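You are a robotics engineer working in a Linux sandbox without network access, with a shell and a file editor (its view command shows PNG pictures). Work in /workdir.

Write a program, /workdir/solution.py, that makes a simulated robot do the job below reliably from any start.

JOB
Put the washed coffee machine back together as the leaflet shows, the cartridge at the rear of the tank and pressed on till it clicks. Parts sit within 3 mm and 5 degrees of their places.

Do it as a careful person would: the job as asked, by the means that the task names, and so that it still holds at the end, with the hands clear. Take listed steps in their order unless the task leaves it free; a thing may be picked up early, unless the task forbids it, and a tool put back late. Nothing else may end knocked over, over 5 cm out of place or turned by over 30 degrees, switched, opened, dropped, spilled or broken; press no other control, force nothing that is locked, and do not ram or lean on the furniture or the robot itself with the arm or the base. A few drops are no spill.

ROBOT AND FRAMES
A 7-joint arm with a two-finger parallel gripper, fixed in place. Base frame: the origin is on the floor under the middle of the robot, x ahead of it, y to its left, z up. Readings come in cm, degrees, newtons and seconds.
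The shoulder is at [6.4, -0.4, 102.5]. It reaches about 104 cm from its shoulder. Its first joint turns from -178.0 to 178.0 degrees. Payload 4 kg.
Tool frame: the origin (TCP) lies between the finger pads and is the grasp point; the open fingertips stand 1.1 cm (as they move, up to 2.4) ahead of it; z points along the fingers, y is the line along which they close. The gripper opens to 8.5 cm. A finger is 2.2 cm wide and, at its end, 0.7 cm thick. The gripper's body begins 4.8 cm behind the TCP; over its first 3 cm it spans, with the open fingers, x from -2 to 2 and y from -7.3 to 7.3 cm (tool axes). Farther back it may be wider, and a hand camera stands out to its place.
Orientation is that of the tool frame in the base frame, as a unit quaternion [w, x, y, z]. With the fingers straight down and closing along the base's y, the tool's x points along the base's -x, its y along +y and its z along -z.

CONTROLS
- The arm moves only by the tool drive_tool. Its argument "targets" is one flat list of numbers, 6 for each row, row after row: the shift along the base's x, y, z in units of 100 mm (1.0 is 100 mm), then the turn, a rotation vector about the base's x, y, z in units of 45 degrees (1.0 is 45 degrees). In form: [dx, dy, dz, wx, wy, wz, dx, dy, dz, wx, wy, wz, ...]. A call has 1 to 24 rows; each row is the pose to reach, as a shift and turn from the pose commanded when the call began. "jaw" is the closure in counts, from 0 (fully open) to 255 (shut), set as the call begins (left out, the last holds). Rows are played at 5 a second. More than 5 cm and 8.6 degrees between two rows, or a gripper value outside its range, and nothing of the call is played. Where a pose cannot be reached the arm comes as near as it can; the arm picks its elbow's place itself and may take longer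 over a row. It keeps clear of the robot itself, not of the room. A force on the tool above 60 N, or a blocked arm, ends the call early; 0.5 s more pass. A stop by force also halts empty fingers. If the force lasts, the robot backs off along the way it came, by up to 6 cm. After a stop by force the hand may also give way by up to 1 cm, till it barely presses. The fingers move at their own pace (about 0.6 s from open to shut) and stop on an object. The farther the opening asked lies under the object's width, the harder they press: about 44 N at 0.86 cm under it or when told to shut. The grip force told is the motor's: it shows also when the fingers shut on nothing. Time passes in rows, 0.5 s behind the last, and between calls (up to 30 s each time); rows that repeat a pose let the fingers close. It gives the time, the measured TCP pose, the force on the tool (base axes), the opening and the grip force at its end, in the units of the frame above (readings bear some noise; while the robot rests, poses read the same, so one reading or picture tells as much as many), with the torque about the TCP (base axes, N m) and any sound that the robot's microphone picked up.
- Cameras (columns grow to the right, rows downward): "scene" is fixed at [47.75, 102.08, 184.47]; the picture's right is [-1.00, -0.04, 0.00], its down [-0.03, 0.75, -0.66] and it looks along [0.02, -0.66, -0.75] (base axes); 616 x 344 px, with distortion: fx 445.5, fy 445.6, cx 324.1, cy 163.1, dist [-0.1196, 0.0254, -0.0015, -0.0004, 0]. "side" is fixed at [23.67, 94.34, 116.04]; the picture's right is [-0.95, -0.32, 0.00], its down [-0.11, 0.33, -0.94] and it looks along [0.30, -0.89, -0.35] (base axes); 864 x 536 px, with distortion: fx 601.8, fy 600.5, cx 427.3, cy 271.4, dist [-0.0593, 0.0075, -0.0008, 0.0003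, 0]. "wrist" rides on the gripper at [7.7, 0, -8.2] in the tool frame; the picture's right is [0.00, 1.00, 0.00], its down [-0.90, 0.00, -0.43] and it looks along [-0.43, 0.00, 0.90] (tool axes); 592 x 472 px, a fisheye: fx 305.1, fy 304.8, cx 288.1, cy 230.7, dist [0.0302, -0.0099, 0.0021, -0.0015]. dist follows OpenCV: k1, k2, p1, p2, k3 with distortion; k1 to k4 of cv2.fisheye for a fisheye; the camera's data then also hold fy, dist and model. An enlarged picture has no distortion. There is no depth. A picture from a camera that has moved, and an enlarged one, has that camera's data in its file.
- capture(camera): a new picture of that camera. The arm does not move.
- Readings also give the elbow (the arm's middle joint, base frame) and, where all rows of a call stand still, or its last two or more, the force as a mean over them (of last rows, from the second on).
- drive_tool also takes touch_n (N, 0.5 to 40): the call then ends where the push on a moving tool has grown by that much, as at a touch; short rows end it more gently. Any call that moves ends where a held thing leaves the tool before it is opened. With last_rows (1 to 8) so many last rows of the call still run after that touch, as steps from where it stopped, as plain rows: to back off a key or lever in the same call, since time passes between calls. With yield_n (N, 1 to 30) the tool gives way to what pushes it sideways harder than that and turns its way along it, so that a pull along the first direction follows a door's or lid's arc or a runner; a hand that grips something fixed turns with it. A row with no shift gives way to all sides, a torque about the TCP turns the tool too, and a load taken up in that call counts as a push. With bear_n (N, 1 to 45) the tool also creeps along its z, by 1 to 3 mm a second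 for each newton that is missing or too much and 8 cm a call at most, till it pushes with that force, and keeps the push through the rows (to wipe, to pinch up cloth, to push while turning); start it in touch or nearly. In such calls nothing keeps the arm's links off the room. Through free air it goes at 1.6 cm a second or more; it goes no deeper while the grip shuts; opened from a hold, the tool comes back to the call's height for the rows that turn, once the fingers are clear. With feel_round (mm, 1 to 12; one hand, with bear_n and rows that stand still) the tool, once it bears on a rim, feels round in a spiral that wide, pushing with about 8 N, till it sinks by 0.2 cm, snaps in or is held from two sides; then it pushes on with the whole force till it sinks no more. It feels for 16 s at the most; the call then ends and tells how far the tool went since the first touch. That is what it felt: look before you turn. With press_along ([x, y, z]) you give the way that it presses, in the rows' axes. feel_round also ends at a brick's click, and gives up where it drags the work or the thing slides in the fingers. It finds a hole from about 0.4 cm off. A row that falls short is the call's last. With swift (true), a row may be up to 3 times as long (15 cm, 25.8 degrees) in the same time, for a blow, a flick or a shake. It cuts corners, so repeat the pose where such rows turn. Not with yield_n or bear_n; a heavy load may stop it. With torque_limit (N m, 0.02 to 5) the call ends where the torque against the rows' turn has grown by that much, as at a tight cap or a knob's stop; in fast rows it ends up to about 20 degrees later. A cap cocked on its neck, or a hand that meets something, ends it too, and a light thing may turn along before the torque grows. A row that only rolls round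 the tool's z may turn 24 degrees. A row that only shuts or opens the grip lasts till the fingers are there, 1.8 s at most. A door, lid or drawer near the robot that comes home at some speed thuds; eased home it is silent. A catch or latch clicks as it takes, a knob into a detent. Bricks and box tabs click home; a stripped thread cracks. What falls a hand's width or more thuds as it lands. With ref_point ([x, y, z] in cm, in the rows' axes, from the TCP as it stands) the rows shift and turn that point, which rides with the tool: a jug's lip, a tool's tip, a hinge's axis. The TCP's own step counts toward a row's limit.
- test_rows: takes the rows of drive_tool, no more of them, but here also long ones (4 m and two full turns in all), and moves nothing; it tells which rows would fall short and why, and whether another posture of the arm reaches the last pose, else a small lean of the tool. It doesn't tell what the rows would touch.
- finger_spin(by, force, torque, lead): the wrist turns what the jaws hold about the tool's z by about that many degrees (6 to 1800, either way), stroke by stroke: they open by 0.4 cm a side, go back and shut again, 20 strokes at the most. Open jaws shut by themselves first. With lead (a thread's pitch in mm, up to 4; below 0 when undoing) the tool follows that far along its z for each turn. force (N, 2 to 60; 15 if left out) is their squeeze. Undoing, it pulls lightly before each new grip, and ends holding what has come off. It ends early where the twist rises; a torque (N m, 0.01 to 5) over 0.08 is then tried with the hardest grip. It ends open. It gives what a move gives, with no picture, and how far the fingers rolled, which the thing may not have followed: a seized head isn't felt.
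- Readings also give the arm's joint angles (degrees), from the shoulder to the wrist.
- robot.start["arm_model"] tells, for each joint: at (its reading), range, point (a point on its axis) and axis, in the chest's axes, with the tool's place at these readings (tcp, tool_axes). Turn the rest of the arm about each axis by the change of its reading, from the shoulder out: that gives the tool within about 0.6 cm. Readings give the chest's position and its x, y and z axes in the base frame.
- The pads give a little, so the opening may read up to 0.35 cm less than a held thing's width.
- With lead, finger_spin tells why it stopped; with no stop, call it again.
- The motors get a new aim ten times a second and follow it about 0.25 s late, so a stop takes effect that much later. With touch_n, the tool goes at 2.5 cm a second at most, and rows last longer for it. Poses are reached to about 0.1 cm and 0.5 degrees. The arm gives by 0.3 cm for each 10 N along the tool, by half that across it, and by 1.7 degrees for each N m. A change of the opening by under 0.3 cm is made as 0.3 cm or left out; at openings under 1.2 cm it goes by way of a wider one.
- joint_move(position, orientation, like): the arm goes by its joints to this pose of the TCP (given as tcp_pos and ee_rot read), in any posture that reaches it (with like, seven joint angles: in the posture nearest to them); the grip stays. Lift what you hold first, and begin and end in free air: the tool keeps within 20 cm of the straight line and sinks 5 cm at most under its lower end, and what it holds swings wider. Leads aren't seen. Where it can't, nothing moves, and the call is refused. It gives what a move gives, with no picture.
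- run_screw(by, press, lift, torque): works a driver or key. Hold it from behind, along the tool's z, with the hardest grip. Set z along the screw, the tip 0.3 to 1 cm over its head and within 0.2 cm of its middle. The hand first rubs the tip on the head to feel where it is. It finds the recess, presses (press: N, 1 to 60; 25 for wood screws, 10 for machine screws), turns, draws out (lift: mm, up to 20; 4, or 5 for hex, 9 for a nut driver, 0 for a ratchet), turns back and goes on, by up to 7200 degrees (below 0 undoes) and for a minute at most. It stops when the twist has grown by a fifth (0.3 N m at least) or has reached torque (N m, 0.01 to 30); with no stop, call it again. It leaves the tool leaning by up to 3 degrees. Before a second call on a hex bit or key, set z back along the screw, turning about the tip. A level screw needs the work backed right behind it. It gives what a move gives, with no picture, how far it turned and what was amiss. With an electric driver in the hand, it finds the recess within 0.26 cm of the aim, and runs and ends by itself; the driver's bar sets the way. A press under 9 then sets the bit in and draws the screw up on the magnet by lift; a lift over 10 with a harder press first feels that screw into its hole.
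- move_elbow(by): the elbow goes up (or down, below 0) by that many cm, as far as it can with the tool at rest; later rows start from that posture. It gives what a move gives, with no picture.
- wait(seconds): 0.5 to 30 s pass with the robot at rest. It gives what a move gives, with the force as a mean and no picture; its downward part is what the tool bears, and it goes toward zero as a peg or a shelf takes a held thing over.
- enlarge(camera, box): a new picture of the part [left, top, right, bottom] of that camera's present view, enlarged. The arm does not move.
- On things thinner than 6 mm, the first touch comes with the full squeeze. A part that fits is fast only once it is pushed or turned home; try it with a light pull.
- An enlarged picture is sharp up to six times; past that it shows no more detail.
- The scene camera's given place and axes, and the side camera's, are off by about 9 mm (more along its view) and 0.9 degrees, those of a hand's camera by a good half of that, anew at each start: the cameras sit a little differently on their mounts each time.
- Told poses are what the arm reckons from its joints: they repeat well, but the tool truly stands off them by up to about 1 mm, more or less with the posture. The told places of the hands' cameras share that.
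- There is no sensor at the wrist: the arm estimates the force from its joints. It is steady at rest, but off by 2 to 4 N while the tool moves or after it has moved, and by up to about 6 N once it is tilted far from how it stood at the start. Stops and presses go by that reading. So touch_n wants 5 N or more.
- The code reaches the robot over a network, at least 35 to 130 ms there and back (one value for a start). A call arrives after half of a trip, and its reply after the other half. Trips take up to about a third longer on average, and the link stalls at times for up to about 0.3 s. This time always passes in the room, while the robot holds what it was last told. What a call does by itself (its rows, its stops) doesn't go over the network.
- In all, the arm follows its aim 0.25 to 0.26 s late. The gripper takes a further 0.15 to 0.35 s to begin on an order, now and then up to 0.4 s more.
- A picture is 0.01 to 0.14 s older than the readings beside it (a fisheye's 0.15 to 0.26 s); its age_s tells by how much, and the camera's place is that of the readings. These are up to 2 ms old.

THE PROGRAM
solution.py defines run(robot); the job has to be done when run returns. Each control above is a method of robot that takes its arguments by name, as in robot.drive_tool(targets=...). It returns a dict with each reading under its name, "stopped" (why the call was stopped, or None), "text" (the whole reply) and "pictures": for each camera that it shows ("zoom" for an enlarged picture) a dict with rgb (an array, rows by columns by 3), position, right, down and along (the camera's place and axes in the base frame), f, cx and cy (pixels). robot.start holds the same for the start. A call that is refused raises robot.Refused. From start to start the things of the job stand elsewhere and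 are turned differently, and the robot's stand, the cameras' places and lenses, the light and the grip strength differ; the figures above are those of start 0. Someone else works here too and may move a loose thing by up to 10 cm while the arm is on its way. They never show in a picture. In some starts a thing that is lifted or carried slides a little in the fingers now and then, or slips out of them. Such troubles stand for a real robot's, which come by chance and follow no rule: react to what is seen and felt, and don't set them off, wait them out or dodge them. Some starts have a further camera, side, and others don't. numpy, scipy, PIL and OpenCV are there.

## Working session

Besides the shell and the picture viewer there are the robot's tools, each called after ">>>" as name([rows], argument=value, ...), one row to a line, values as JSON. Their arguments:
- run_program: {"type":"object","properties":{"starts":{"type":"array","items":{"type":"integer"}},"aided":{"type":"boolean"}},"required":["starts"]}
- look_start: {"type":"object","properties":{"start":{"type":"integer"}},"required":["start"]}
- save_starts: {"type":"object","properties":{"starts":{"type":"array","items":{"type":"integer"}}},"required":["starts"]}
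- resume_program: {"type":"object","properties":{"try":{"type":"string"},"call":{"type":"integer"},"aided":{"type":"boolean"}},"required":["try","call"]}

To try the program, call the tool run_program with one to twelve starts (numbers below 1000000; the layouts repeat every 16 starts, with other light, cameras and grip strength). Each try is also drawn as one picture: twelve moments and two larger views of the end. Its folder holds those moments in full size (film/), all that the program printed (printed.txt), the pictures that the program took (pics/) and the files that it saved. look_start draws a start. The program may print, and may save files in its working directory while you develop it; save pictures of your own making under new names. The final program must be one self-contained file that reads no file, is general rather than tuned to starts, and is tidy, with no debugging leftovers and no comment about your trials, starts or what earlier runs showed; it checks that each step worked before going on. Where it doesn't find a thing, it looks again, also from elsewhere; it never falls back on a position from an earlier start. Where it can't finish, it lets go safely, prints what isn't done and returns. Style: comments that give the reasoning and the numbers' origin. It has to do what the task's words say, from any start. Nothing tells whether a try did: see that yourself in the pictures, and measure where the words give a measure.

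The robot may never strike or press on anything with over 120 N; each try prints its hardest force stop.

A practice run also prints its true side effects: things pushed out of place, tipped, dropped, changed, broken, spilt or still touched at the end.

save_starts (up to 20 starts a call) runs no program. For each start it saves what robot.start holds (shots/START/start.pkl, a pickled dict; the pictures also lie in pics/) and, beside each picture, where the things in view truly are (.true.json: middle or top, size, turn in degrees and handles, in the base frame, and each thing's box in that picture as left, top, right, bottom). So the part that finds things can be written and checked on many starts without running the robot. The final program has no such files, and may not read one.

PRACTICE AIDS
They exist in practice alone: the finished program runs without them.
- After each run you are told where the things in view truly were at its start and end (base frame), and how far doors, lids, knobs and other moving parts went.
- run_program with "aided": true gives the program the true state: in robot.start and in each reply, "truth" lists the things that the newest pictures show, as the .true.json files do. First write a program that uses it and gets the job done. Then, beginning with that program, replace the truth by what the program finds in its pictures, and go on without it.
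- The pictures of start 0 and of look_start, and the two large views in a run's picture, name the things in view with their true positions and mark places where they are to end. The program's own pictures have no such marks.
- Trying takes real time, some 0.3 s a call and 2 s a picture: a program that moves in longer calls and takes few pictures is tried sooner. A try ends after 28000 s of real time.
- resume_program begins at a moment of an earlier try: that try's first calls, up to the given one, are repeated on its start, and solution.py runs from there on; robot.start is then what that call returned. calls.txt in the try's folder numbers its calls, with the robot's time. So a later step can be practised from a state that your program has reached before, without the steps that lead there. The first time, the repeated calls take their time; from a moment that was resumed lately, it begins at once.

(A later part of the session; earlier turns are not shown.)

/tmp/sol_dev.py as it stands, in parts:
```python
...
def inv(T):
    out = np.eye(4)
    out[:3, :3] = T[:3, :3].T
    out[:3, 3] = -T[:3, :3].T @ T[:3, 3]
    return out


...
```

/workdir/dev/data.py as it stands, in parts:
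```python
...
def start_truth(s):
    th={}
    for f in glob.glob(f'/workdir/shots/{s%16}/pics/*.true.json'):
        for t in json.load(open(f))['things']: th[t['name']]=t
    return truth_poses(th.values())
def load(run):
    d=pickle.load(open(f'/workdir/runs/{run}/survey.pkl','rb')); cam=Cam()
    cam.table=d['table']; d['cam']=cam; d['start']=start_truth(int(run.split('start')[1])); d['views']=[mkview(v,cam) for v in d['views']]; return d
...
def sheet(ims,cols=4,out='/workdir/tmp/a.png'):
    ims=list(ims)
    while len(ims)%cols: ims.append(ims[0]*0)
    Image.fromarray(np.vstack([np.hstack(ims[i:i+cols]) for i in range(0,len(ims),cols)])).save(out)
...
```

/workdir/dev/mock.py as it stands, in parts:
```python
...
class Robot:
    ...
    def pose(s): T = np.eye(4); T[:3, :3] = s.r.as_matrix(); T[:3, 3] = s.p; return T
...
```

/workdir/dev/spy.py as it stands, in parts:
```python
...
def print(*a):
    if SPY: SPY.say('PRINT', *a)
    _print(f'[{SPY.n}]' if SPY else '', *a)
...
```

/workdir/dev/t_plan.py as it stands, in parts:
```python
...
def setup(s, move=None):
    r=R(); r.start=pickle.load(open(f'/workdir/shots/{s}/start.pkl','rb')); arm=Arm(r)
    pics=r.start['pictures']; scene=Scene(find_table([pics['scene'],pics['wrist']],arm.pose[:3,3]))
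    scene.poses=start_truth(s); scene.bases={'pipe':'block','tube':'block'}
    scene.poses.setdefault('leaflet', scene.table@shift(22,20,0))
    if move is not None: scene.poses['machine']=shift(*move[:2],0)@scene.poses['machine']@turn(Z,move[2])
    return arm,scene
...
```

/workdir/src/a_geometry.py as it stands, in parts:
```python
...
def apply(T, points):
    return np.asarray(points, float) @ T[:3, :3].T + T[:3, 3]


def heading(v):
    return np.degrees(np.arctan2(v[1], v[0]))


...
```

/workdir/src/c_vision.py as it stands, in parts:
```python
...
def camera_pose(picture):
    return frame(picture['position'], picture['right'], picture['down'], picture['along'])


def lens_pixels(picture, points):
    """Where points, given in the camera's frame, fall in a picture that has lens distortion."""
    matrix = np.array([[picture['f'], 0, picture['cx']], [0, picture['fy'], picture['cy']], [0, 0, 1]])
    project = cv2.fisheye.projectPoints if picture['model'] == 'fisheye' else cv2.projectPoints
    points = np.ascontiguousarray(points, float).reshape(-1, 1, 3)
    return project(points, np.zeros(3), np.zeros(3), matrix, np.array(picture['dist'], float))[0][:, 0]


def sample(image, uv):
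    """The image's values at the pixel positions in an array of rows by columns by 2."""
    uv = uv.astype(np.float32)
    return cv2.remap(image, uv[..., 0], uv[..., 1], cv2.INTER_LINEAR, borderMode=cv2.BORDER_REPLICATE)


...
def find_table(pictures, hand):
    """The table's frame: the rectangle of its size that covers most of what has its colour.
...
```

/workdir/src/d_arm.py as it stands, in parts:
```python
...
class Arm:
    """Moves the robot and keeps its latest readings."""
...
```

>>> run_program(starts=[5,6,8,10,11,12,14,15], aided=true)

```text
start 5: the program ran to its end; ended at 975 s after 470 calls; force stops 0; side effects: none; picture: runs/017_start5/film.png
truly, at the start (base frame, cm): coffee machine middle [54.5, 1.5, 82.5], turned -90.0 degrees; water tank middle [61.8, 20.2, 79.0], turned 82.0 degrees; riser pipe middle [36.3, 34.7, 80.2], turned -93.0 degrees; tank lid middle [68.9, 32.3, 75.2], turned 2.0 degrees; coffee jug middle [62.4, -20.2, 78.0], turned -93.0 degrees; jug lid middle [62.5, -33.7, 75.1], turned -101.0 degrees; mixing tube middle [36.0, 27.7, 78.6], turned -93.0 degrees; basket bracket middle [41.3, -12.5, 75.4], turned -87.0 degrees; filter basket middle [37.2, -38.5, 77.0], turned 11.0 degrees; mesh filter middle [67.1, -47.3, 76.3], turned -128.0 degrees; basket lid middle [49.9, -28.6, 75.8], turned -77.0 degrees; outlet arm middle [37.9, 6.5, 75.2], turned -15.0 degrees; coffee scoop middle [66.6, 3.0, 74.9], turned 23.0 degrees; filter cartridge middle [46.9, 23.0, 75.3], turned 79.0 degrees; drying block middle [36.0, 27.7, 75.6], turned -93.0 degrees
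truly, at the end (base frame, cm): coffee machine middle [54.5, 1.5, 82.5], turned -90.0 degrees; water tank middle [54.4, 10.0, 90.0], turned -90.0 degrees; riser pipe middle [54.4, 10.0, 91.2], turned 90.0 degrees; tank lid middle [54.4, 10.0, 95.6], turned -90.0 degrees; coffee jug middle [54.5, -5.3, 80.6], turned -89.0 degrees; jug lid middle [54.5, -3.4, 85.0], turned 170.0 degrees; mixing tube middle [54.4, -3.4, 82.8], turned -89.0 degrees; basket bracket middle [54.5, -1.1, 89.3], turned -90.0 degrees; filter basket middle [54.5, -3.5, 90.2], turned 100.0 degrees; mesh filter middle [54.5, -3.5, 90.0], turned -9.0 degrees; basket lid middle [54.4, -3.5, 94.5], turned 131.0 degrees; outlet arm middle [54.4, 3.3, 97.0], turned -90.0 degrees; coffee scoop middle [49.3, 3.7, 81.2], turned -91.0 degrees; filter cartridge middle [57.7, 10.0, 89.8], turned -173.0 degrees; drying block middle [36.0, 27.7, 75.6], turned -93.0 degrees
truly, parts that move: microwave start button slides from 0 (shut) to 2 (open) mm: -0 at the start, -0 to -0 on the way, -0 at the end
[199] Trying again: the jug lid is not where it was.
[238] The jug lid doesn't sit well and is set right.
[468] The coffee machine is together again.
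[470] OFF: 
[470] calls 470 time 967.9 cpu 87

start 6: the program ran to its end; ended at 969 s after 441 calls; force stops 0; side effects: none; picture: runs/017_start6/film.png
truly, at the start (base frame, cm): coffee machine middle [67.3, 10.4, 82.5], turned 92.0 degrees; water tank middle [83.9, 12.6, 79.0], turned -13.0 degrees; riser pipe middle [49.9, 41.8, 80.2], turned -96.0 degrees; tank lid middle [86.4, 30.0, 75.2], turned -83.0 degrees; coffee jug middle [75.8, -11.3, 78.0], turned -78.0 degrees; jug lid middle [67.5, -42.5, 75.1], turned -105.0 degrees; mixing tube middle [49.2, 34.8, 78.6], turned -96.0 degrees; basket bracket middle [54.0, -11.6, 75.4], turned -92.0 degrees; filter basket middle [49.6, -31.3, 77.0], turned 144.0 degrees; mesh filter middle [64.2, -9.7, 76.3], turned 85.0 degrees; basket lid middle [67.5, -25.7, 75.8], turned 170.0 degrees; outlet arm middle [51.5, 10.4, 75.2], turned -134.0 degrees; coffee scoop middle [54.0, 20.8, 74.9], turned -62.0 degrees; filter cartridge middle [64.7, 35.7, 75.3], turned 75.0 degrees
truly, at the end (base frame, cm): coffee machine middle [67.3, 10.4, 82.5], turned 92.0 degrees; water tank middle [67.5, 1.9, 90.0], turned 92.0 degrees; riser pipe middle [67.5, 1.9, 91.2], turned -178.0 degrees; tank lid middle [67.4, 1.8, 95.6], turned -88.0 degrees; coffee jug middle [67.0, 17.4, 80.6], turned 92.0 degrees; jug lid middle [67.1, 15.3, 85.0], turned -99.0 degrees; mixing tube middle [67.2, 15.3, 82.8], turned -162.0 degrees; basket bracket middle [67.2, 13.0, 89.3], turned 92.0 degrees; filter basket middle [67.1, 15.3, 90.2], turned 175.0 degrees; mesh filter middle [67.1, 15.4, 90.0], turned -151.0 degrees; basket lid middle [67.1, 15.3, 94.5], turned -70.0 degrees; outlet arm middle [67.3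, 8.6, 97.0], turned 92.0 degrees; coffee scoop middle [72.5, 8.3, 81.2], turned 92.0 degrees; filter cartridge middle [64.4, 1.8, 89.8], turned -120.0 degrees
truly, parts that move: microwave start button slides from 0 (shut) to 2 (open) mm: -0 at the start, -0 to -0 on the way, -0 at the end
[119] Trying again: the cartridge doesn't click.
[439] The coffee machine is together again.
[441] OFF: tank lid [-0.1   0.2  -0.07] yaw 0 tilt 0
[441] calls 441 time 965.5 cpu 80

start 8: the program ran to its end; ended at 956 s after 445 calls; force stops 0; side effects: none; picture: runs/017_start8/film.png
truly, at the start (base frame, cm): coffee machine middle [61.1, 0.8, 82.5], turned -74.0 degrees; water tank middle [59.5, 23.9, 79.0], turned -176.0 degrees; riser pipe middle [44.8, 22.8, 80.2], turned -85.0 degrees; tank lid middle [75.7, 34.5, 75.2], turned -146.0 degrees; coffee jug middle [65.9, -22.5, 78.0], turned -94.0 degrees; jug lid middle [66.0, -35.0, 75.1], turned -90.0 degrees; mixing tube middle [45.4, 15.9, 78.6], turned -85.0 degrees; basket bracket middle [42.3, -3.2, 75.4], turned -91.0 degrees; filter basket middle [38.8, -26.5, 77.0], turned 29.0 degrees; mesh filter middle [61.4, -49.7, 76.3], turned 155.0 degrees; basket lid middle [53.1, -37.1, 75.8], turned -68.0 degrees; outlet arm middle [51.2, 44.0, 75.2], turned 120.0 degrees; coffee scoop middle [38.9, 39.9, 74.9], turned 151.0 degrees; filter cartridge middle [40.4, 33.2, 75.3], turned -104.0 degrees; drying block middle [45.4, 15.9, 75.6], turned -85.0 degrees
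truly, at the end (base frame, cm): coffee machine middle [61.1, 0.8, 82.5], turned -74.0 degrees; water tank middle [58.8, 9.0, 90.0], turned -74.0 degrees; riser pipe middle [58.8, 9.0, 91.2], turned -73.0 degrees; tank lid middle [58.9, 8.9, 95.6], turned 106.0 degrees; coffee jug middle [63.0, -5.8, 80.6], turned -74.0 degrees; jug lid middle [62.5, -3.9, 85.0], turned -103.0 degrees; mixing tube middle [62.5, -4.0, 82.8], turned 166.0 degrees; basket bracket middle [61.8, -1.7, 89.3], turned -74.0 degrees; filter basket middle [62.5, -4.0, 90.2], turned 112.0 degrees; mesh filter middle [62.5, -4.1, 90.0], turned -45.0 degrees; basket lid middle [62.4, -4.0, 94.5], turned 169.0 degrees; outlet arm middle [60.6, 2.5, 97.0], turned -75.0 degrees; coffee scoop middle [55.4, 1.5, 81.3], turned -75.0 degrees; filter cartridge middle [61.9, 9.9, 89.8], turned 23.0 degrees; drying block middle [45.3, 15.8, 75.6], turned -85.0 degrees
[345] Trying again: the scoop is not where it was.
[364] Trying again: the block is not where it was.
[443] The coffee machine is together again.
[445] OFF: 
[445] calls 445 time 952.9 cpu 86

start 10: the program ran to its end; ended at 898 s after 431 calls; force stops 0; side effects: none; picture: runs/017_start10/film.png
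truly, at the start (base frame, cm): coffee machine middle [59.4, -6.3, 82.5], turned -92.0 degrees; water tank middle [59.0, 15.4, 79.0], turned -98.0 degrees; riser pipe middle [42.6, 33.8, 80.2], turned -98.0 degrees; tank lid middle [72.1, 31.0, 75.2], turned 95.0 degrees; coffee jug middle [63.6, -32.6, 78.0], turned -172.0 degrees; jug lid middle [66.9, -45.8, 75.1], turned -67.0 degrees; mixing tube middle [41.7, 26.9, 78.6], turned -98.0 degrees; basket bracket middle [40.5, -17.8, 75.4], turned -147.0 degrees; filter basket middle [44.6, -32.5, 77.0], turned -70.0 degrees; mesh filter middle [42.3, 1.2, 76.3], turned -84.0 degrees; basket lid middle [52.9, -45.1, 75.8], turned -96.0 degrees; outlet arm middle [75.8, 15.7, 75.2], turned 81.0 degrees; coffee scoop middle [49.8, 13.2, 74.9], turned -3.0 degrees; filter cartridge middle [65.9, 40.6, 75.3], turned -52.0 degrees; drying block middle [41.7, 26.9, 75.6], turned -98.0 degrees
truly, at the end (base frame, cm): coffee machine middle [59.4, -6.3, 82.5], turned -92.0 degrees; water tank middle [59.6, 2.1, 90.0], turned -92.0 degrees; riser pipe middle [59.6, 2.2, 91.2], turned 88.0 degrees; tank lid middle [59.7, 2.2, 95.6], turned 88.0 degrees; coffee jug middle [59.1, -13.2, 80.6], turned -92.0 degrees; jug lid middle [59.3, -11.3, 85.0], turned -54.0 degrees; mixing tube middle [59.3, -11.3, 82.8], turned 73.0 degrees; basket bracket middle [59.3, -8.9, 89.3], turned -92.0 degrees; filter basket middle [59.2, -11.3, 90.2], turned 17.0 degrees; mesh filter middle [59.2, -11.2, 90.0], turned 83.0 degrees; basket lid middle [59.1, -11.3, 94.5], turned -66.0 degrees; outlet arm middle [59.4, -4.5, 97.0], turned -92.0 degrees; coffee scoop middle [54.3, -3.9, 81.3], turned -94.0 degrees; filter cartridge middle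 [62.9, 2.0, 89.8], turned -28.0 degrees
truly, parts that move: microwave start button slides from 0 (shut) to 2 (open) mm: -0 at the start, -0 to -0 on the way, -0 at the end
[429] The coffee machine is together again.
[431] OFF: 
[431] calls 431 time 894.5 cpu 82

start 11: the program ran to its end; ended at 892 s after 415 calls; force stops 0; side effects: cm scoop on the floor; picture: runs/017_start11/film.png
truly, at the start (base frame, cm): coffee machine middle [55.3, 41.6, 82.5], turned -49.0 degrees; water tank middle [39.2, 52.9, 79.0], turned 149.0 degrees; riser pipe middle [18.0, 51.6, 80.2], turned -40.0 degrees; tank lid middle [35.5, 70.0, 75.2], turned -26.0 degrees; coffee jug middle [77.2, 29.6, 78.0], turned -69.0 degrees; jug lid middle [84.6, 13.1, 75.1], turned 99.0 degrees; mixing tube middle [23.3, 47.1, 78.6], turned -40.0 degrees; basket bracket middle [47.3, 18.2, 75.4], turned -47.0 degrees; filter basket middle [59.3, 4.7, 77.0], turned -75.0 degrees; mesh filter middle [63.8, 20.8, 76.3], turned -63.0 degrees; basket lid middle [73.8, -4.2, 75.8], turned -175.0 degrees; outlet arm middle [36.6, 30.7, 75.2], turned -171.0 degrees; coffee scoop middle [6.9, 58.1, 74.9], turned 58.0 degrees; filter cartridge middle [15.4, 66.5, 75.3], turned -176.0 degrees
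truly, at the end (base frame, cm): coffee machine middle [55.3, 41.6, 82.5], turned -49.0 degrees; water tank middle [49.8, 48.0, 90.0], turned -49.0 degrees; riser pipe middle [49.8, 48.0, 91.2], turned -139.0 degrees; tank lid middle [49.8, 48.0, 95.6], turned -49.0 degrees; coffee jug middle [59.9, 36.3, 80.6], turned -49.0 degrees; jug lid middle [58.6, 37.9, 85.0], turned 157.0 degrees; mixing tube middle [58.7, 37.8, 82.8], turned 174.0 degrees; basket bracket middle [57.0, 39.6, 89.3], turned -49.0 degrees; filter basket middle [58.6, 37.8, 90.2], turned 143.0 degrees; mesh filter middle [58.6, 37.8, 90.0], turned 68.0 degrees; basket lid middle [58.5, 37.8, 94.5], turned -44.0 degrees; outlet arm middle [36.6, 30.7, 75.2], turned -171.0 degrees; coffee scoop middle [43.1, 21.3, 0.7], turned 144.0 degrees; filter cartridge middle [52.2, 50.1, 89.8], turned -150.0 degrees
truly, parts that move: microwave start button slides from 0 (shut) to 2 (open) mm: -0 at the start, -0 to -0 on the way, -0 at the end
[49] HEARD 49 thud tank
[49] Trying again: the tank has slipped out of the fingers.
[384] HEARD 384 thud scoop
[384] Trying again: the scoop has slipped out of the fingers.
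[385] HEARD 385 thud, thud None
[412] Trying again: no grip gets the scoop to its place.
[412] Trying again: no grip gets the scoop to its place.
[412] Trying again: no grip gets the scoop to its place.
[412] Trying again: no grip gets the scoop to its place.
[412] Trying again: no grip gets the scoop to its place.
[412] Trying again: no grip gets the scoop to its place.
[412] Trying again: no grip gets the scoop to its place.
[412] Trying again: no grip gets the scoop to its place.
[412] Stopping: trying again is of no use.
[413] Not done: scoop, outlet arm.
[415] OFF: scoop [  9.52 -17.33 -80.6 ] yaw -167 tilt 86; outlet arm [ -2.29 -21.26 -21.9 ] yaw -122 tilt 0
[415] calls 415 time 892.0 cpu 275

start 12: the program ran to its end; ended at 1117 s after 554 calls; force stops 0; side effects: none; picture: runs/017_start12/film.png
truly, at the start (base frame, cm): coffee machine middle [67.9, 17.8, 82.5], turned -89.0 degrees; water tank middle [74.8, 36.7, 79.0], turned -98.0 degrees; riser pipe middle [50.2, 52.2, 80.2], turned -85.0 degrees; tank lid middle [65.5, 57.1, 75.2], turned 8.0 degrees; coffee jug middle [76.6, -3.3, 78.0], turned 8.0 degrees; jug lid middle [65.5, -34.3, 75.1], turned -176.0 degrees; mixing tube middle [50.9, 45.2, 78.6], turned -85.0 degrees; basket bracket middle [51.9, -0.4, 75.4], turned -91.0 degrees; filter basket middle [52.3, -19.1, 77.0], turned 108.0 degrees; mesh filter middle [63.0, -0.4, 76.3], turned -95.0 degrees; basket lid middle [72.4, -16.9, 75.8], turned -99.0 degrees; outlet arm middle [51.7, 23.2, 75.2], turned -140.0 degrees; coffee scoop middle [48.4, 35.6, 75.1], turned -166.0 degrees; filter cartridge middle [62.0, 42.1, 75.3], turned 67.0 degrees; drying block middle [50.9, 45.2, 75.6], turned -85.0 degrees
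truly, at the end (base frame, cm): coffee machine middle [67.9, 17.8, 82.5], turned -89.0 degrees; water tank middle [67.7, 26.3, 90.0], turned -89.0 degrees; riser pipe middle [67.7, 26.2, 91.2], turned -165.0 degrees; tank lid middle [67.8, 26.2, 95.6], turned -89.0 degrees; coffee jug middle [68.1, 10.9, 80.6], turned -89.0 degrees; jug lid middle [68.1, 12.8, 85.0], turned -134.0 degrees; mixing tube middle [68.1, 12.8, 82.8], turned -74.0 degrees; basket bracket middle [68.0, 15.2, 89.3], turned -89.0 degrees; filter basket middle [68.0, 12.8, 90.2], turned 134.0 degrees; mesh filter middle [67.9, 12.7, 90.0], turned 51.0 degrees; basket lid middle [67.9, 12.6, 94.5], turned 31.0 degrees; outlet arm middle [67.9, 19.3, 97.0], turned -90.0 degrees; coffee scoop middle [62.7, 19.9, 81.2], turned -88.0 degrees; filter cartridge middle [71.0, 26.3, 89.8], turned 142.0 degrees
truly, parts that move: microwave start button slides from 0 (shut) to 2 (open) mm: -0 at the start, -0 to -0 on the way, -0 at the end
[50] HEARD 50 thud tank
[50] Trying again: the tank has slipped out of the fingers.
[197] HEARD 197 thud tank lid
[197] Trying again: the tank lid has slipped out of the fingers.
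[333] Trying again: the basket has slipped out of the fingers.
[342] Trying again: the basket is not where it was.
[461] Trying again: the scoop stops 0.9 cm short.
[468] Trying again: the scoop stops 1.0 cm short.
[498] Trying again: the scoop stops 0.9 cm short.
[552] Not done: outlet arm.
[554] OFF: basket lid [ 0.2  -0.09 -0.03] yaw 0 tilt 2; outlet arm [ 0.26  0.03 -0.1 ] yaw -1 tilt 1
[554] calls 554 time 1111.0 cpu 97

start 14: the program ran to its end; ended at 251 s after 154 calls; force stops 0; side effects: none; picture: runs/017_start14/film.png
truly, at the start (base frame, cm): coffee machine middle [68.9, -3.2, 82.5], turned -88.0 degrees; water tank middle [71.7, 20.4, 79.0], turned 69.0 degrees; riser pipe middle [60.5, 30.1, 80.2], turned -93.0 degrees; tank lid middle [56.7, 43.0, 75.2], turned 159.0 degrees; coffee jug middle [77.4, -27.1, 78.0], turned 20.0 degrees; jug lid middle [79.6, -43.4, 75.1], turned -172.0 degrees; mixing tube middle [60.1, 23.1, 78.6], turned -93.0 degrees; basket bracket middle [52.6, -10.9, 75.4], turned -76.0 degrees; filter basket middle [50.3, -37.6, 77.0], turned -121.0 degrees; mesh filter middle [62.3, -24.7, 76.3], turned -82.0 degrees; basket lid middle [63.5, -45.7, 75.8], turned 175.0 degrees; outlet arm middle [80.1, 5.1, 75.2], turned -93.0 degrees; coffee scoop middle [47.8, 7.1, 74.9], turned 28.0 degrees; filter cartridge middle [48.5, 19.5, 75.3], turned -24.0 degrees; drying block middle [60.1, 23.1, 75.6], turned -93.0 degrees
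truly, at the end (base frame, cm): coffee machine middle [68.9, -3.2, 82.5], turned -88.0 degrees; water tank middle [71.7, 20.4, 79.0], turned 69.0 degrees; riser pipe middle [60.5, 30.1, 80.2], turned -93.0 degrees; tank lid middle [56.7, 43.0, 75.2], turned 159.0 degrees; coffee jug middle [77.4, -27.1, 78.0], turned 20.0 degrees; jug lid middle [79.6, -43.4, 75.1], turned -172.0 degrees; mixing tube middle [60.1, 23.1, 78.6], turned -93.0 degrees; basket bracket middle [52.6, -10.9, 75.4], turned -76.0 degrees; filter basket middle [50.3, -37.6, 77.0], turned -121.0 degrees; mesh filter middle [62.3, -24.7, 76.3], turned -82.0 degrees; basket lid middle [63.5, -45.7, 75.8], turned 175.0 degrees; outlet arm middle [80.1, 5.1, 75.2], turned -93.0 degrees; coffee scoop middle [47.8, 7.1, 74.9], turned 28.0 degrees; filter cartridge middle [48.5, 19.5, 75.3], turned -24.0 degrees
truly, parts that move: microwave start button slides from 0 (shut) to 2 (open) mm: -0 at the start, -0 to -0 on the way, -0 at the end
[151] Stopping: the block is nowhere to be seen.
[152] Not done: tank, cartridge, pipe, tank lid, jug, jug lid, tube, bracket, basket, mesh, basket lid, scoop, outlet arm.
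[154] OFF: tank [-14.99   3.62 -11.  ] yaw 157 tilt 0; cartridge [-14.9 -22.8 -14.4] yaw 0 tilt 90; pipe [-25.07  -7.23 -11.  ] yaw 0 tilt 0; tank lid [-38.1  -10.58 -20.47] yaw 67 tilt 0; jug [17.35  7.66 -2.63] yaw 108 tilt 0; jug lid [35.55  9.29 -9.9 ] yaw 0 tilt 0; tube [-31.59  -7.88  -4.2 ] yaw 0 tilt 0; bracket [  4.53 -16.56 -13.99] yaw 12 tilt 0; basket [ 28.73 -19.79 -13.27] yaw 0 tilt 0; mesh [ 16.26  -7.35 -13.73] yaw 0 tilt 0; basket lid [ 37.29  -6.88 -18.73] yaw 0 tilt 0; scoop [ -8.83 -15.53  -6.4 ] yaw 116 tilt 90; outlet arm [ -6.15  11.48 -21.9 ] yaw -5 tilt 0
[154] calls 154 time 250.8 cpu 49

start 15: the program ran to its end; ended at 802 s after 357 calls; force stops 0; side effects: none; picture: runs/017_start15/film.png
truly, at the start (base frame, cm): coffee machine middle [79.1, 17.0, 82.5], turned -1.0 degrees; water tank middle [65.7, 32.5, 79.0], turned -149.0 degrees; riser pipe middle [50.7, 38.3, 80.2], turned -95.0 degrees; tank lid middle [71.3, 50.3, 75.2], turned -40.0 degrees; coffee jug middle [70.8, -20.9, 78.0], turned -67.0 degrees; jug lid middle [74.4, -40.6, 75.1], turned -56.0 degrees; mixing tube middle [50.1, 31.3, 78.6], turned -95.0 degrees; basket bracket middle [65.5, -0.7, 75.4], turned 20.0 degrees; filter basket middle [43.8, -12.1, 77.0], turned 35.0 degrees; mesh filter middle [57.5, -15.0, 76.3], turned -103.0 degrees; basket lid middle [52.7, -38.3, 75.8], turned 56.0 degrees; outlet arm middle [53.5, 8.3, 75.2], turned -98.0 degrees; coffee scoop middle [40.4, 20.0, 74.9], turned -49.0 degrees; filter cartridge middle [56.1, 51.5, 75.3], turned 101.0 degrees; drying block middle [50.1, 31.3, 75.6], turned -95.0 degrees
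truly, at the end (base frame, cm): coffee machine middle [79.1, 17.0, 82.5], turned -1.0 degrees; water tank middle [70.6, 17.1, 90.0], turned -1.0 degrees; riser pipe middle [70.6, 17.1, 91.2], turned 179.0 degrees; tank lid middle [70.7, 17.1, 95.6], turned -1.0 degrees; coffee jug middle [86.0, 16.9, 80.6], turned -2.0 degrees; jug lid middle [84.1, 16.9, 85.0], turned 47.0 degrees; mixing tube middle [84.2, 16.8, 82.8], turned -59.0 degrees; basket bracket middle [81.7, 17.0, 89.3], turned -1.0 degrees; filter basket middle [84.1, 16.9, 90.2], turned 1.0 degrees; mesh filter middle [84.1, 16.9, 90.0], turned 15.0 degrees; basket lid middle [84.2, 16.8, 94.5], turned -169.0 degrees; outlet arm middle [53.5, 8.3, 75.2], turned -98.0 degrees; coffee scoop middle [40.4, 20.0, 74.9], turned -49.0 degrees; filter cartridge middle [70.7, 20.3, 89.8], turned 54.0 degrees
truly, parts that move: microwave start button slides from 0 (shut) to 2 (open) mm: -0 at the start, -0 to -0 on the way, -0 at the end
[354] Trying again: no grip gets the scoop to its place.
[354] Trying again: no grip gets the scoop to its place.
[354] Trying again: no grip gets the scoop to its place.
[354] Trying again: no grip gets the scoop to its place.
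[354] Trying again: no grip gets the scoop to its place.
[354] Trying again: no grip gets the scoop to its place.
[354] Trying again: no grip gets the scoop to its place.
[354] Trying again: no grip gets the scoop to its place.
[354] Trying again: no grip gets the scoop to its place.
[354] Stopping: trying again is of no use.
[355] Not done: scoop, outlet arm.
[357] OFF: scoop [-36.55   7.52  -6.4 ] yaw -48 tilt 90; outlet arm [-23.69  -9.15 -21.9 ] yaw -97 tilt 0
[357] calls 357 time 801.1 cpu 278
```

```bash
cd /workdir && W=150 ./lg 017_start14 30 60 '> |travel|\. (drive|joint)|view' | grep -E 'block|survey|< find' | head -50; cd dev; python3 show.py 017_start14 1-16 -c 3 -s 480 -p
```

```text
[ 45 68.1] < find False (2.2s)
```

View /workdir/tmp/a.png

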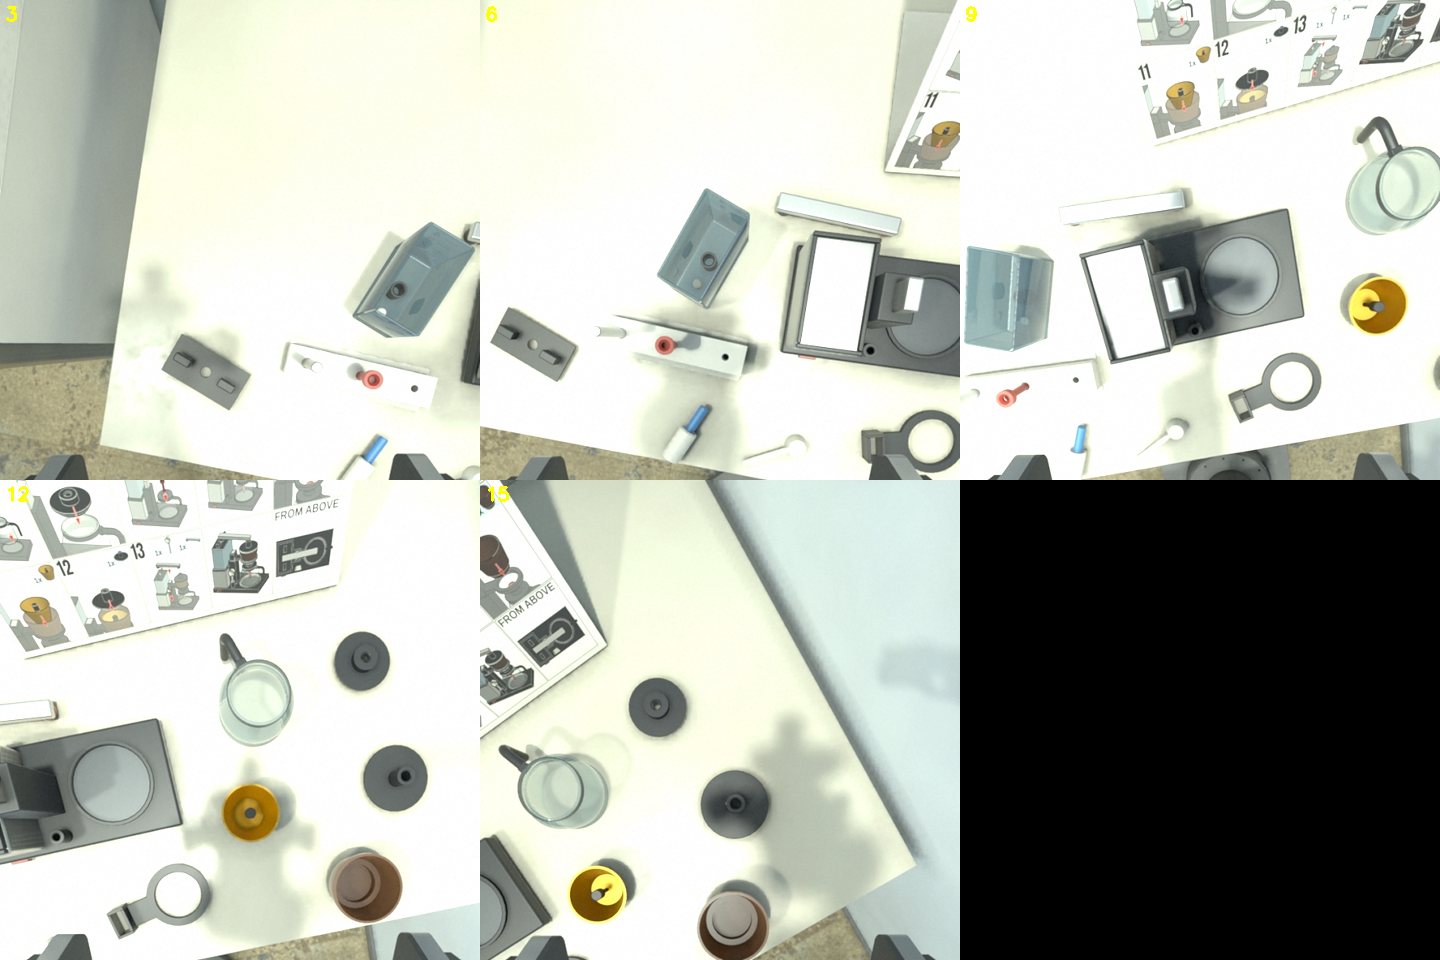

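>>> save_starts(starts=[1000,1001,1002,1003,1004,1005,1006,1007,1008,1009,1010,1011,1012,1013,1014,1015,1016,1017,1018,1019])

```text
shots/1000: start.pkl, pics/000_scene.true.json, pics/000_wrist.true.json, pics/000_side.true.json
shots/1001: start.pkl, pics/000_scene.true.json, pics/000_wrist.true.json, pics/000_side.true.json
shots/1002: start.pkl, pics/000_scene.true.json, pics/000_wrist.true.json, pics/000_side.true.json
shots/1003: start.pkl, pics/000_scene.true.json, pics/000_wrist.true.json, pics/000_side.true.json
shots/1004: start.pkl, pics/000_scene.true.json, pics/000_wrist.true.json, pics/000_side.true.json
shots/1005: start.pkl, pics/000_scene.true.json, pics/000_wrist.true.json, pics/000_side.true.json
shots/1006: start.pkl, pics/000_scene.true.json, pics/000_wrist.true.json, pics/000_side.true.json
shots/1007: start.pkl, pics/000_scene.true.json, pics/000_wrist.true.json, pics/000_side.true.json
shots/1008: start.pkl, pics/000_scene.true.json, pics/000_wrist.true.json, pics/000_side.true.json
shots/1009: start.pkl, pics/000_scene.true.json, pics/000_wrist.true.json, pics/000_side.true.json
shots/1010: start.pkl, pics/000_scene.true.json, pics/000_wrist.true.json, pics/000_side.true.json
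shots/1011: start.pkl, pics/000_scene.true.json, pics/000_wrist.true.json, pics/000_side.true.json
shots/1012: start.pkl, pics/000_scene.true.json, pics/000_wrist.true.json, pics/000_side.true.json
shots/1013: start.pkl, pics/000_scene.true.json, pics/000_wrist.true.json, pics/000_side.true.json
shots/1014: start.pkl, pics/000_scene.true.json, pics/000_wrist.true.json, pics/000_side.true.json
shots/1015: start.pkl, pics/000_scene.true.json, pics/000_wrist.true.json, pics/000_side.true.json
shots/1016: start.pkl, pics/000_scene.true.json, pics/000_wrist.true.json, pics/000_side.true.json
shots/1017: start.pkl, pics/000_scene.true.json, pics/000_wrist.true.json, pics/000_side.true.json
shots/1018: start.pkl, pics/000_scene.true.json, pics/000_wrist.true.json, pics/000_side.true.json
shots/1019: start.pkl, pics/000_scene.true.json, pics/000_wrist.true.json, pics/000_side.true.json
```

>>> save_starts(starts=[1020,1021,1022,1023,1024,1025,1026,1027,1028,1029,1030,1031,1032,1033,1034,1035,1036,1037,1038,1039])

```text
shots/1020: start.pkl, pics/000_scene.true.json, pics/000_wrist.true.json, pics/000_side.true.json
shots/1021: start.pkl, pics/000_scene.true.json, pics/000_wrist.true.json, pics/000_side.true.json
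shots/1022: start.pkl, pics/000_scene.true.json, pics/000_wrist.true.json, pics/000_side.true.json
shots/1023: start.pkl, pics/000_scene.true.json, pics/000_wrist.true.json, pics/000_side.true.json
shots/1024: start.pkl, pics/000_scene.true.json, pics/000_wrist.true.json, pics/000_side.true.json
shots/1025: start.pkl, pics/000_scene.true.json, pics/000_wrist.true.json, pics/000_side.true.json
shots/1026: start.pkl, pics/000_scene.true.json, pics/000_wrist.true.json, pics/000_side.true.json
shots/1027: start.pkl, pics/000_scene.true.json, pics/000_wrist.true.json, pics/000_side.true.json
shots/1028: start.pkl, pics/000_scene.true.json, pics/000_wrist.true.json, pics/000_side.true.json
shots/1029: start.pkl, pics/000_scene.true.json, pics/000_wrist.true.json, pics/000_side.true.json
shots/1030: start.pkl, pics/000_scene.true.json, pics/000_wrist.true.json, pics/000_side.true.json
shots/1031: start.pkl, pics/000_scene.true.json, pics/000_wrist.true.json, pics/000_side.true.json
shots/1032: start.pkl, pics/000_scene.true.json, pics/000_wrist.true.json, pics/000_side.true.json
shots/1033: start.pkl, pics/000_scene.true.json, pics/000_wrist.true.json, pics/000_side.true.json
shots/1034: start.pkl, pics/000_scene.true.json, pics/000_wrist.true.json, pics/000_side.true.json
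shots/1035: start.pkl, pics/000_scene.true.json, pics/000_wrist.true.json, pics/000_side.true.json
shots/1036: start.pkl, pics/000_scene.true.json, pics/000_wrist.true.json, pics/000_side.true.json
shots/1037: start.pkl, pics/000_scene.true.json, pics/000_wrist.true.json, pics/000_side.true.json
shots/1038: start.pkl, pics/000_scene.true.json, pics/000_wrist.true.json, pics/000_side.true.json
shots/1039: start.pkl, pics/000_scene.true.json, pics/000_wrist.true.json, pics/000_side.true.json
```

>>> save_starts(starts=[1040,1041,1042,1043,1044,1045,1046,1047,1048,1049,1050,1051,1052,1053,1054,1055,1056,1057,1058,1059])

```text
shots/1040: start.pkl, pics/000_scene.true.json, pics/000_wrist.true.json, pics/000_side.true.json
shots/1041: start.pkl, pics/000_scene.true.json, pics/000_wrist.true.json, pics/000_side.true.json
shots/1042: start.pkl, pics/000_scene.true.json, pics/000_wrist.true.json, pics/000_side.true.json
shots/1043: start.pkl, pics/000_scene.true.json, pics/000_wrist.true.json, pics/000_side.true.json
shots/1044: start.pkl, pics/000_scene.true.json, pics/000_wrist.true.json, pics/000_side.true.json
shots/1045: start.pkl, pics/000_scene.true.json, pics/000_wrist.true.json, pics/000_side.true.json
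shots/1046: start.pkl, pics/000_scene.true.json, pics/000_wrist.true.json, pics/000_side.true.json
shots/1047: start.pkl, pics/000_scene.true.json, pics/000_wrist.true.json, pics/000_side.true.json
shots/1048: start.pkl, pics/000_scene.true.json, pics/000_wrist.true.json, pics/000_side.true.json
shots/1049: start.pkl, pics/000_scene.true.json, pics/000_wrist.true.json, pics/000_side.true.json
shots/1050: start.pkl, pics/000_scene.true.json, pics/000_wrist.true.json, pics/000_side.true.json
shots/1051: start.pkl, pics/000_scene.true.json, pics/000_wrist.true.json, pics/000_side.true.json
shots/1052: start.pkl, pics/000_scene.true.json, pics/000_wrist.true.json, pics/000_side.true.json
shots/1053: start.pkl, pics/000_scene.true.json, pics/000_wrist.true.json, pics/000_side.true.json
shots/1054: start.pkl, pics/000_scene.true.json, pics/000_wrist.true.json, pics/000_side.true.json
shots/1055: start.pkl, pics/000_scene.true.json, pics/000_wrist.true.json, pics/000_side.true.json
shots/1056: start.pkl, pics/000_scene.true.json, pics/000_wrist.true.json, pics/000_side.true.json
shots/1057: start.pkl, pics/000_scene.true.json, pics/000_wrist.true.json, pics/000_side.true.json
shots/1058: start.pkl, pics/000_scene.true.json, pics/000_wrist.true.json, pics/000_side.true.json
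shots/1059: start.pkl, pics/000_scene.true.json, pics/000_wrist.true.json, pics/000_side.true.json
```

```bash
cd /workdir; ls shots | tr '\n' ' '; wc -l tmp/drop1.txt; grep FAIL tmp/drop1.txt
```

```text
0 1 10 1000 1001 1002 1003 1004 1005 1006 1007 1008 1009 1010 1011 1012 1013 1014 1015 1016 1017 1018 1019 1020 1021 1022 1023 1024 1025 1026 1027 1028 1029 1030 1031 1032 1033 1034 1035 1036 1037 1038 1039 1040 1041 1042 1043 1044 1045 1046 1047 1048 1049 1050 1051 1052 1053 1054 1055 1056 1057 1058 1059 11 12 13 14 15 2 3 4 5 6 7 8 9 260 tmp/drop1.txt
1_0 L7 tank        rest 2 r  74 near  4.7 tank lid   FAIL 3s
1_10 L13 basket lid  rest 1 r  62 near  1.0 jug        FAIL 14s
1_12 L7 outlet arm  rest 3 r  45 near  0.0 block      FAIL 4s
1_16 L12 tank lid    rest 1 r  71 near  4.6 machine    FAIL 1s
1_18 L11 jug lid     rest 2 r  73 near  6.7 mesh       FAIL 17s
1_21 L2 basket      rest 1 r  42 near  0.6 mesh       FAIL 1s
1_29 L13 tank lid    rest 2 r  48 near  1.6 machine    FAIL 2s
1_30 L10 jug         rest 1 r  67 near  2.6 machine    FAIL 5s
1_31 L0 jug lid     rest 1 r  71 near  5.1 leaflet    FAIL 43s
1_34 L15 basket      rest 1 r  54 near  2.3 outlet arm FAIL 1s
1_38 L6 outlet arm  rest 2 r  49 near  2.4 machine    FAIL 8s
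1_42 L6 tank lid    rest 2 r  75 near  0.5 machine    FAIL 1s
1_44 L8 jug lid     rest 2 r  65 near  2.0 machine    FAIL 23s
1_48 L13 mesh        rest 1 r  63 near  4.6 machine    FAIL 5s
1_51 L11 outlet arm  rest 3 r  52 near  1.7 block      FAIL 9s
1_52 L12 tank        rest 5 r  73 near  0.1 machine    FAIL 1s
1_55 L13 tank lid    rest 1 r  49 near  1.0 bracket    FAIL 0s
1_56 L1 jug         rest 3 r  75 near  4.5 machine    FAIL 2s
1_62 L5 basket lid  rest 2 r  50 near  7.2 machine    FAIL 16s
1_63 L13 scoop       rest 3 r  72 near  0.4 machine    FAIL 19s
1_65 L15 tank        rest 4 r  76 near  2.6 machine    FAIL 1s
1_68 L13 tank lid    rest 1 r  46 near  3.9 machine    FAIL 0s
1_69 L9 jug         rest 1 r  68 near  3.4 basket lid FAIL 1s
1_70 L0 jug lid     rest 1 r  74 near  4.8 leaflet    FAIL 11s
1_76 L6 scoop       rest 3 r  72 near  0.9 machine    FAIL 24s
1_77 L5 outlet arm  rest 2 r  34 near  1.5 machine    FAIL 6s
1_81 L0 tank lid    rest 2 r  68 near  3.4 machine    FAIL 1s
1_82 L14 jug         rest 1 r  72 near  3.3 mesh       FAIL 2s
1_86 L12 basket      rest 1 r  48 near  7.8 mesh       FAIL 0s
1_87 L15 mesh        rest 1 r  65 near 10.4 machine    FAIL 2s
1_90 L10 outlet arm  rest 2 r  71 near  5.7 machine    FAIL 4s
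1_95 L6 jug         rest 3 r  74 near  1.1 machine    FAIL 10s
1_96 L7 jug lid     rest 1 r  74 near  5.1 mesh       FAIL 10s
1_99 L6 basket      rest 1 r  54 near  2.9 mesh       FAIL 0s
1_107 L10 tank lid    rest 2 r  67 near  0.2 outlet arm FAIL 0s
1_112 L10 basket      rest 1 r  59 near  3.7 machine    FAIL 0s
1_114 L5 basket lid  rest 1 r  50 near  2.8 jug        FAIL 27s
1_120 L6 tank lid    rest 2 r  77 near  2.5 machine    FAIL 0s
1_122 L13 jug lid     rest 1 r  77 near  7.7 mesh       FAIL 9s
1_127 L6 basket lid  rest 1 r  58 near 12.8 machine    FAIL 15s
1_130 L15 tank        rest 2 r  70 near  1.3 machine    FAIL 2s
1_134 L12 jug         rest 1 r  73 near  5.1 machine    FAIL 1s
1_138 L0 basket      rest 1 r  49 near  3.4 mesh       FAIL 0s
1_142 L0 outlet arm  rest 0 r  50 near  0.6 machine    FAIL 6s
1_147 L1 jug         rest 1 r  75 near  1.1 machine    FAIL 1s
1_148 L6 jug lid     rest 1 r  61 near  0.1 basket lid FAIL 10s
1_159 L15 tank lid    rest 2 r  76 near  8.0 machine    FAIL 0s
1_160 L8 jug         rest 1 r  70 near  1.7 leaflet    FAIL 1s
1_161 L3 jug lid     rest 1 r  88 near  7.6 leaflet    FAIL 11s
1_164 L12 basket      rest 1 r  56 near  3.8 basket lid FAIL 0s
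1_166 L13 basket lid  rest 2 r  51 near  0.5 machine    FAIL 15s
1_168 L11 outlet arm  rest 3 r  48 near  4.4 block      FAIL 7s
1_172 L1 tank lid    rest 2 r  57 near  0.2 machine    FAIL 0s
1_181 L14 outlet arm  rest 3 r  78 near  1.5 machine    FAIL 5s
1_184 L2 pipe        rest 0 r  45 near  0.5 block      FAIL 72s
1_187 L11 jug lid     rest 1 r  75 near  7.2 mesh       FAIL 11s
1_197 L10 pipe        rest 0 r  51 near  0.9 scoop      FAIL 71s
1_203 L10 basket      rest 1 r  53 near  5.8 basket lid FAIL 0s
1_204 L8 mesh        rest 1 r  76 near  8.1 basket lid FAIL 2s
1_208 L6 tank        rest 1 r  76 near  0.7 machine    FAIL 2s
1_211 L0 tank lid    rest 1 r  73 near 10.7 scoop      FAIL 0s
1_213 L11 jug lid     rest 1 r  79 near 12.5 basket lid FAIL 12s
1_215 L13 bracket     rest 1 r  48 near  1.2 machine    FAIL 3s
1_216 L12 basket      rest 1 r  55 near  2.7 mesh       FAIL 1s
1_220 L6 outlet arm  rest 2 r  49 near  1.9 machine    FAIL 9s
1_221 L14 tank        rest 1 r  71 near  2.2 outlet arm FAIL 5s
1_224 L12 tank lid    rest 2 r  79 near  9.9 block      FAIL 1s
1_226 L4 jug lid     rest 2 r  68 near  4.5 basket lid FAIL 26s
1_231 L1 basket lid  rest 2 r  63 near  7.4 jug        FAIL 24s
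1_234 L0 tank        rest 4 r  74 near  7.6 machine    FAIL 3s
1_237 L3 tank lid    rest 1 r  61 near 11.4 block      FAIL 1s
1_238 L1 jug         rest 3 r  77 near  4.5 leaflet    FAIL 2s
1_239 L6 jug lid     rest 2 r  76 near  9.9 basket lid FAIL 27s
1_244 L2 basket lid  rest 2 r  60 near 16.5 leaflet    FAIL 17s
1_246 L15 outlet arm  rest 1 r  53 near  8.5 machine    FAIL 1s
1_247 L13 tank        rest 5 r  66 near  5.1 outlet arm FAIL 2s
1_250 L3 tank lid    rest 2 r  66 near  2.1 machine    FAIL 0s
1_251 L13 jug         rest 1 r  73 near  0.7 machine    FAIL 2s
1_252 L14 jug lid     rest 1 r  83 near  7.3 leaflet    FAIL 11s
1_256 L9 mesh        rest 1 r  47 near  0.4 machine    FAIL 2s
```

```bash
cd /workdir/dev && cat > t_light.py <<'EOF'
from data import *
from d_arm import *
class R: pass
res=[]
for s in sorted(map(int,os.listdir('/workdir/shots'))):
    r=R(); r.start=pickle.load(open(f'/workdir/shots/{s}/start.pkl','rb')); arm=Arm(r); pics=r.start['pictures']
    table=find_table([pics['scene'],pics['wrist']],arm.pose[:3,3])
    x,y=np.meshgrid(np.arange(-55,56,2.),np.arange(-32,10,2.)); g=apply(table,np.column_stack([x.ravel(),y.ravel(),0*x.ravel()]))
    out=[]
    for c in ('wrist','scene','side'):
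        if c not in pics: out+= [np.nan,np.nan]; continue
        p=pics[c]; loc=apply(inv(camera_pose(p)),g); uv=lens_pixels(p,loc); ok=(loc[:,2]>.7*np.linalg.norm(loc,axis=1))&np.all((uv>0)&(uv<p['rgb'].shape[1::-1]),1)
        v=sample(p['rgb'],uv[ok][None])[0].astype(float); out+=[np.percentile(v.mean(1),70),np.mean(v.min(1)>248)]
    res.append((s,out,table[:2,3],heading(table[:3,0])))
for s,o,t,h in sorted(res,key=lambda r:-r[1][0]): print(s,s%16,np.array(o),t.round(0),round(h))
top=[r[0] for r in sorted(res,key=lambda r:-r[1][0])]
ims=[]
for s in top[:8]+top[-4:]:
    im=cv2.resize(pickle.load(open(f'/workdir/shots/{s}/start.pkl','rb'))['pictures']['wrist']['rgb'],(400,319)); cv2.putText(im,str(s),(5,20),0,.6,(255,0,0),2); ims.append(im)
sheet(ims,4)
EOF
python3 t_light.py
```

```text
14 14 [255.     0.65 144.67   0.   210.5    0.  ] [79. -3.] -90
0 0 [217.67   0.   153.33   0.   167.67   0.  ] [70. -2.] -92
1008 0 [206.67   0.   156.     0.   163.67   0.  ] [73.  1.] -90
1044 4 [204.33   0.   163.67   0.   159.7    0.  ] [73. 21.] -90
15 15 [202.33   0.   142.67   0.   139.33   0.  ] [73.  5.] -90
1055 15 [188.   0. 176.   0. 164.   0.] [74.  5.] -90
1027 3 [186.67   0.   144.33   0.   107.     0.  ] [76. 34.] -44
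1038 14 [184.67   0.   127.67   0.   136.67   0.  ] [79. -5.] -90
1018 10 [184.3    0.   148.     0.   145.67   0.  ] [68. -3.] -90
1035 11 [183.67   0.   147.17   0.   148.67   0.  ] [59. 45.] -44
4 4 [182.33   0.   166.5    0.   167.83   0.  ] [73. 18.] -90
1033 9 [181.2    0.   145.67   0.   144.33   0.  ] [73.  3.] -90
1010 2 [179.33   0.   157.33   0.   191.33   0.  ] [62.  2.] -90
1036 12 [179.     0.   176.67   0.   175.43   0.  ] [78. 15.] -90
1005 13 [176.     0.   136.67   0.   140.7    0.  ] [79.  3.] -90
1013 5 [176.     0.   162.     0.   148.67   0.  ] [64.  3.] -90
12 12 [174.67   0.   168.     0.   164.     0.  ] [79. 14.] -90
13 13 [174.3    0.   143.67   0.   136.33   0.  ] [79.  1.] -90
1052 12 [173.33   0.   142.     0.   177.     0.  ] [79. 17.] -90
1022 14 [172.67   0.   172.67   0.   189.     0.  ] [79. -4.] -90
1016 8 [170.33   0.   133.67   0.   132.67   0.  ] [69.  5.] -90
1039 15 [170.     0.   132.33   0.   154.67   0.  ] [74.  6.] -90
1017 9 [169.67   0.   139.33   0.   141.67   0.  ] [74.  1.] -90
1042 2 [169.63   0.   138.     0.   146.67   0.  ] [65. -0.] -92
1058 2 [169.63   0.   143.33   0.   139.67   0.  ] [64.  1.] -90
1021 13 [168.     0.   145.17   0.   144.33   0.  ] [78.  2.] -92
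1040 0 [165.33   0.   128.33   0.   122.67   0.  ] [74.  1.] -90
1047 7 [164.5    0.   150.67   0.   142.     0.  ] [57. 45.] -46
1059 3 [163.33   0.   141.67   0.   151.     0.  ] [73. 32.] -44
1019 11 [163.     0.   172.67   0.   135.     0.  ] [56. 48.] -44
1050 10 [162.53   0.   128.     0.   126.17   0.  ] [69. -3.] -90
1054 14 [161.77   0.   127.17   0.   143.17   0.  ] [79. -1.] -90
1046 6 [161.67   0.   167.33   0.   178.67   0.  ] [79.  7.] -90
5 5 [161.33   0.   147.     0.   136.97   0.  ] [63.  0.] -90
1009 1 [161.     0.   143.37   0.   124.     0.  ] [79.  0.] -90
1037 13 [159.   0. 153.   0. 131.   0.] [ 48. -73.] -166
1012 4 [158.67   0.   193.33   0.   177.     0.  ] [72. 17.] -90
1004 12 [157.63   0.   141.     0.   143.67   0.  ] [77. 17.] -90
1001 9 [156.67   0.   179.33   0.   150.67   0.  ] [74.  5.] -88
1002 10 [156.63   0.   113.33   0.   130.83   0.  ] [69. -6.] -92
1030 6 [156.13   0.   123.33   0.   125.     0.  ] [79.  8.] -90
1031 7 [156.     0.   158.33   0.   173.67   0.  ] [60. 47.] -46
1029 5 [155.33   0.   162.5    0.   131.     0.  ] [64.  3.] -90
1041 1 [155.     0.   131.67   0.   130.     0.  ] [79.  1.] -90
1034 10 [154.33   0.   154.     0.   139.03   0.  ] [69. -4.] -90
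6 6 [153.33   0.   143.67   0.   139.67   0.  ] [79.  8.] -90
8 8 [153.33   0.   138.43   0.   130.33   0.  ] [69.  2.] -90
1045 5 [153.33   0.   126.33   0.   121.17   0.  ] [64.  2.] -92
1024 0 [151.67   0.   125.67   0.   166.33   0.  ] [73.  0.] -90
2 2 [151.33   0.   129.67   0.   139.83   0.  ] [64.  2.] -90
1043 3 [151.33   0.   130.33   0.   135.67   0.  ] [72. 32.] -44
1006 14 [151.     0.   127.33   0.   141.     0.  ] [78. -4.] -90
10 10 [150.     0.   134.     0.   136.67   0.  ] [69. -4.] -90
1026 2 [150.     0.   159.67   0.   146.17   0.  ] [62.  1.] -90
1023 15 [149.67   0.   145.33   0.   147.67   0.  ] [75.  5.] -92
1032 8 [149.     0.   194.33   0.01 156.67   0.  ] [67.  2.] -90
1028 4 [148.67   0.   154.33   0.   152.     0.  ] [72. 16.] -90
1025 1 [147.33   0.   133.     0.   133.     0.  ] [77.  1.] -90
1020 12 [147.     0.   130.67   0.   132.57   0.  ] [77. 20.] -90
1057 1 [146.     0.   138.33   0.   148.5    0.  ] [78.  1.] -90
7 7 [145.67   0.   152.67   0.   164.33   0.  ] [55. 46.] -46
3 3 [145.33   0.   148.     0.   139.03   0.  ] [73. 33.] -46
1000 8 [145.1    0.   135.67   0.   144.33   0.  ] [69.  1.] -90
1 1 [143.67   0.   165.33   0.   167.5    0.  ] [78.  3.] -90
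9 9 [143.37   0.   137.67   0.   140.67   0.  ] [72.  2.] -90
1011 3 [142.67   0.   154.33   0.   149.     0.  ] [71. 33.] -46
1053 13 [142.67   0.   144.     0.   121.33   0.  ] [79.  0.] -90
1007 15 [141.33   0.   141.8    0.   134.67   0.  ] [73.  6.] -90
1051 11 [141.     0.   138.33   0.   126.5    0.  ] [59. 46.] -46
1048 8 [140.83   0.   136.83   0.   146.     0.  ] [68.  2.] -90
1056 0 [139.67   0.   129.     0.   133.     0.  ] [73.  3.] -90
1014 6 [137.     0.   140.67   0.   138.     0.  ] [79.  6.] -90
1049 9 [131.67   0.   127.     0.   134.67   0.  ] [73.  2.] -90
11 11 [130.33   0.   139.     0.   134.17   0.  ] [60. 46.] -46
1003 11 [126.     0.   146.     0.   151.33   0.  ] [59. 46.] -44
1015 7 [124.     0.   126.33   0.   135.     0.  ] [57. 46.] -44
```

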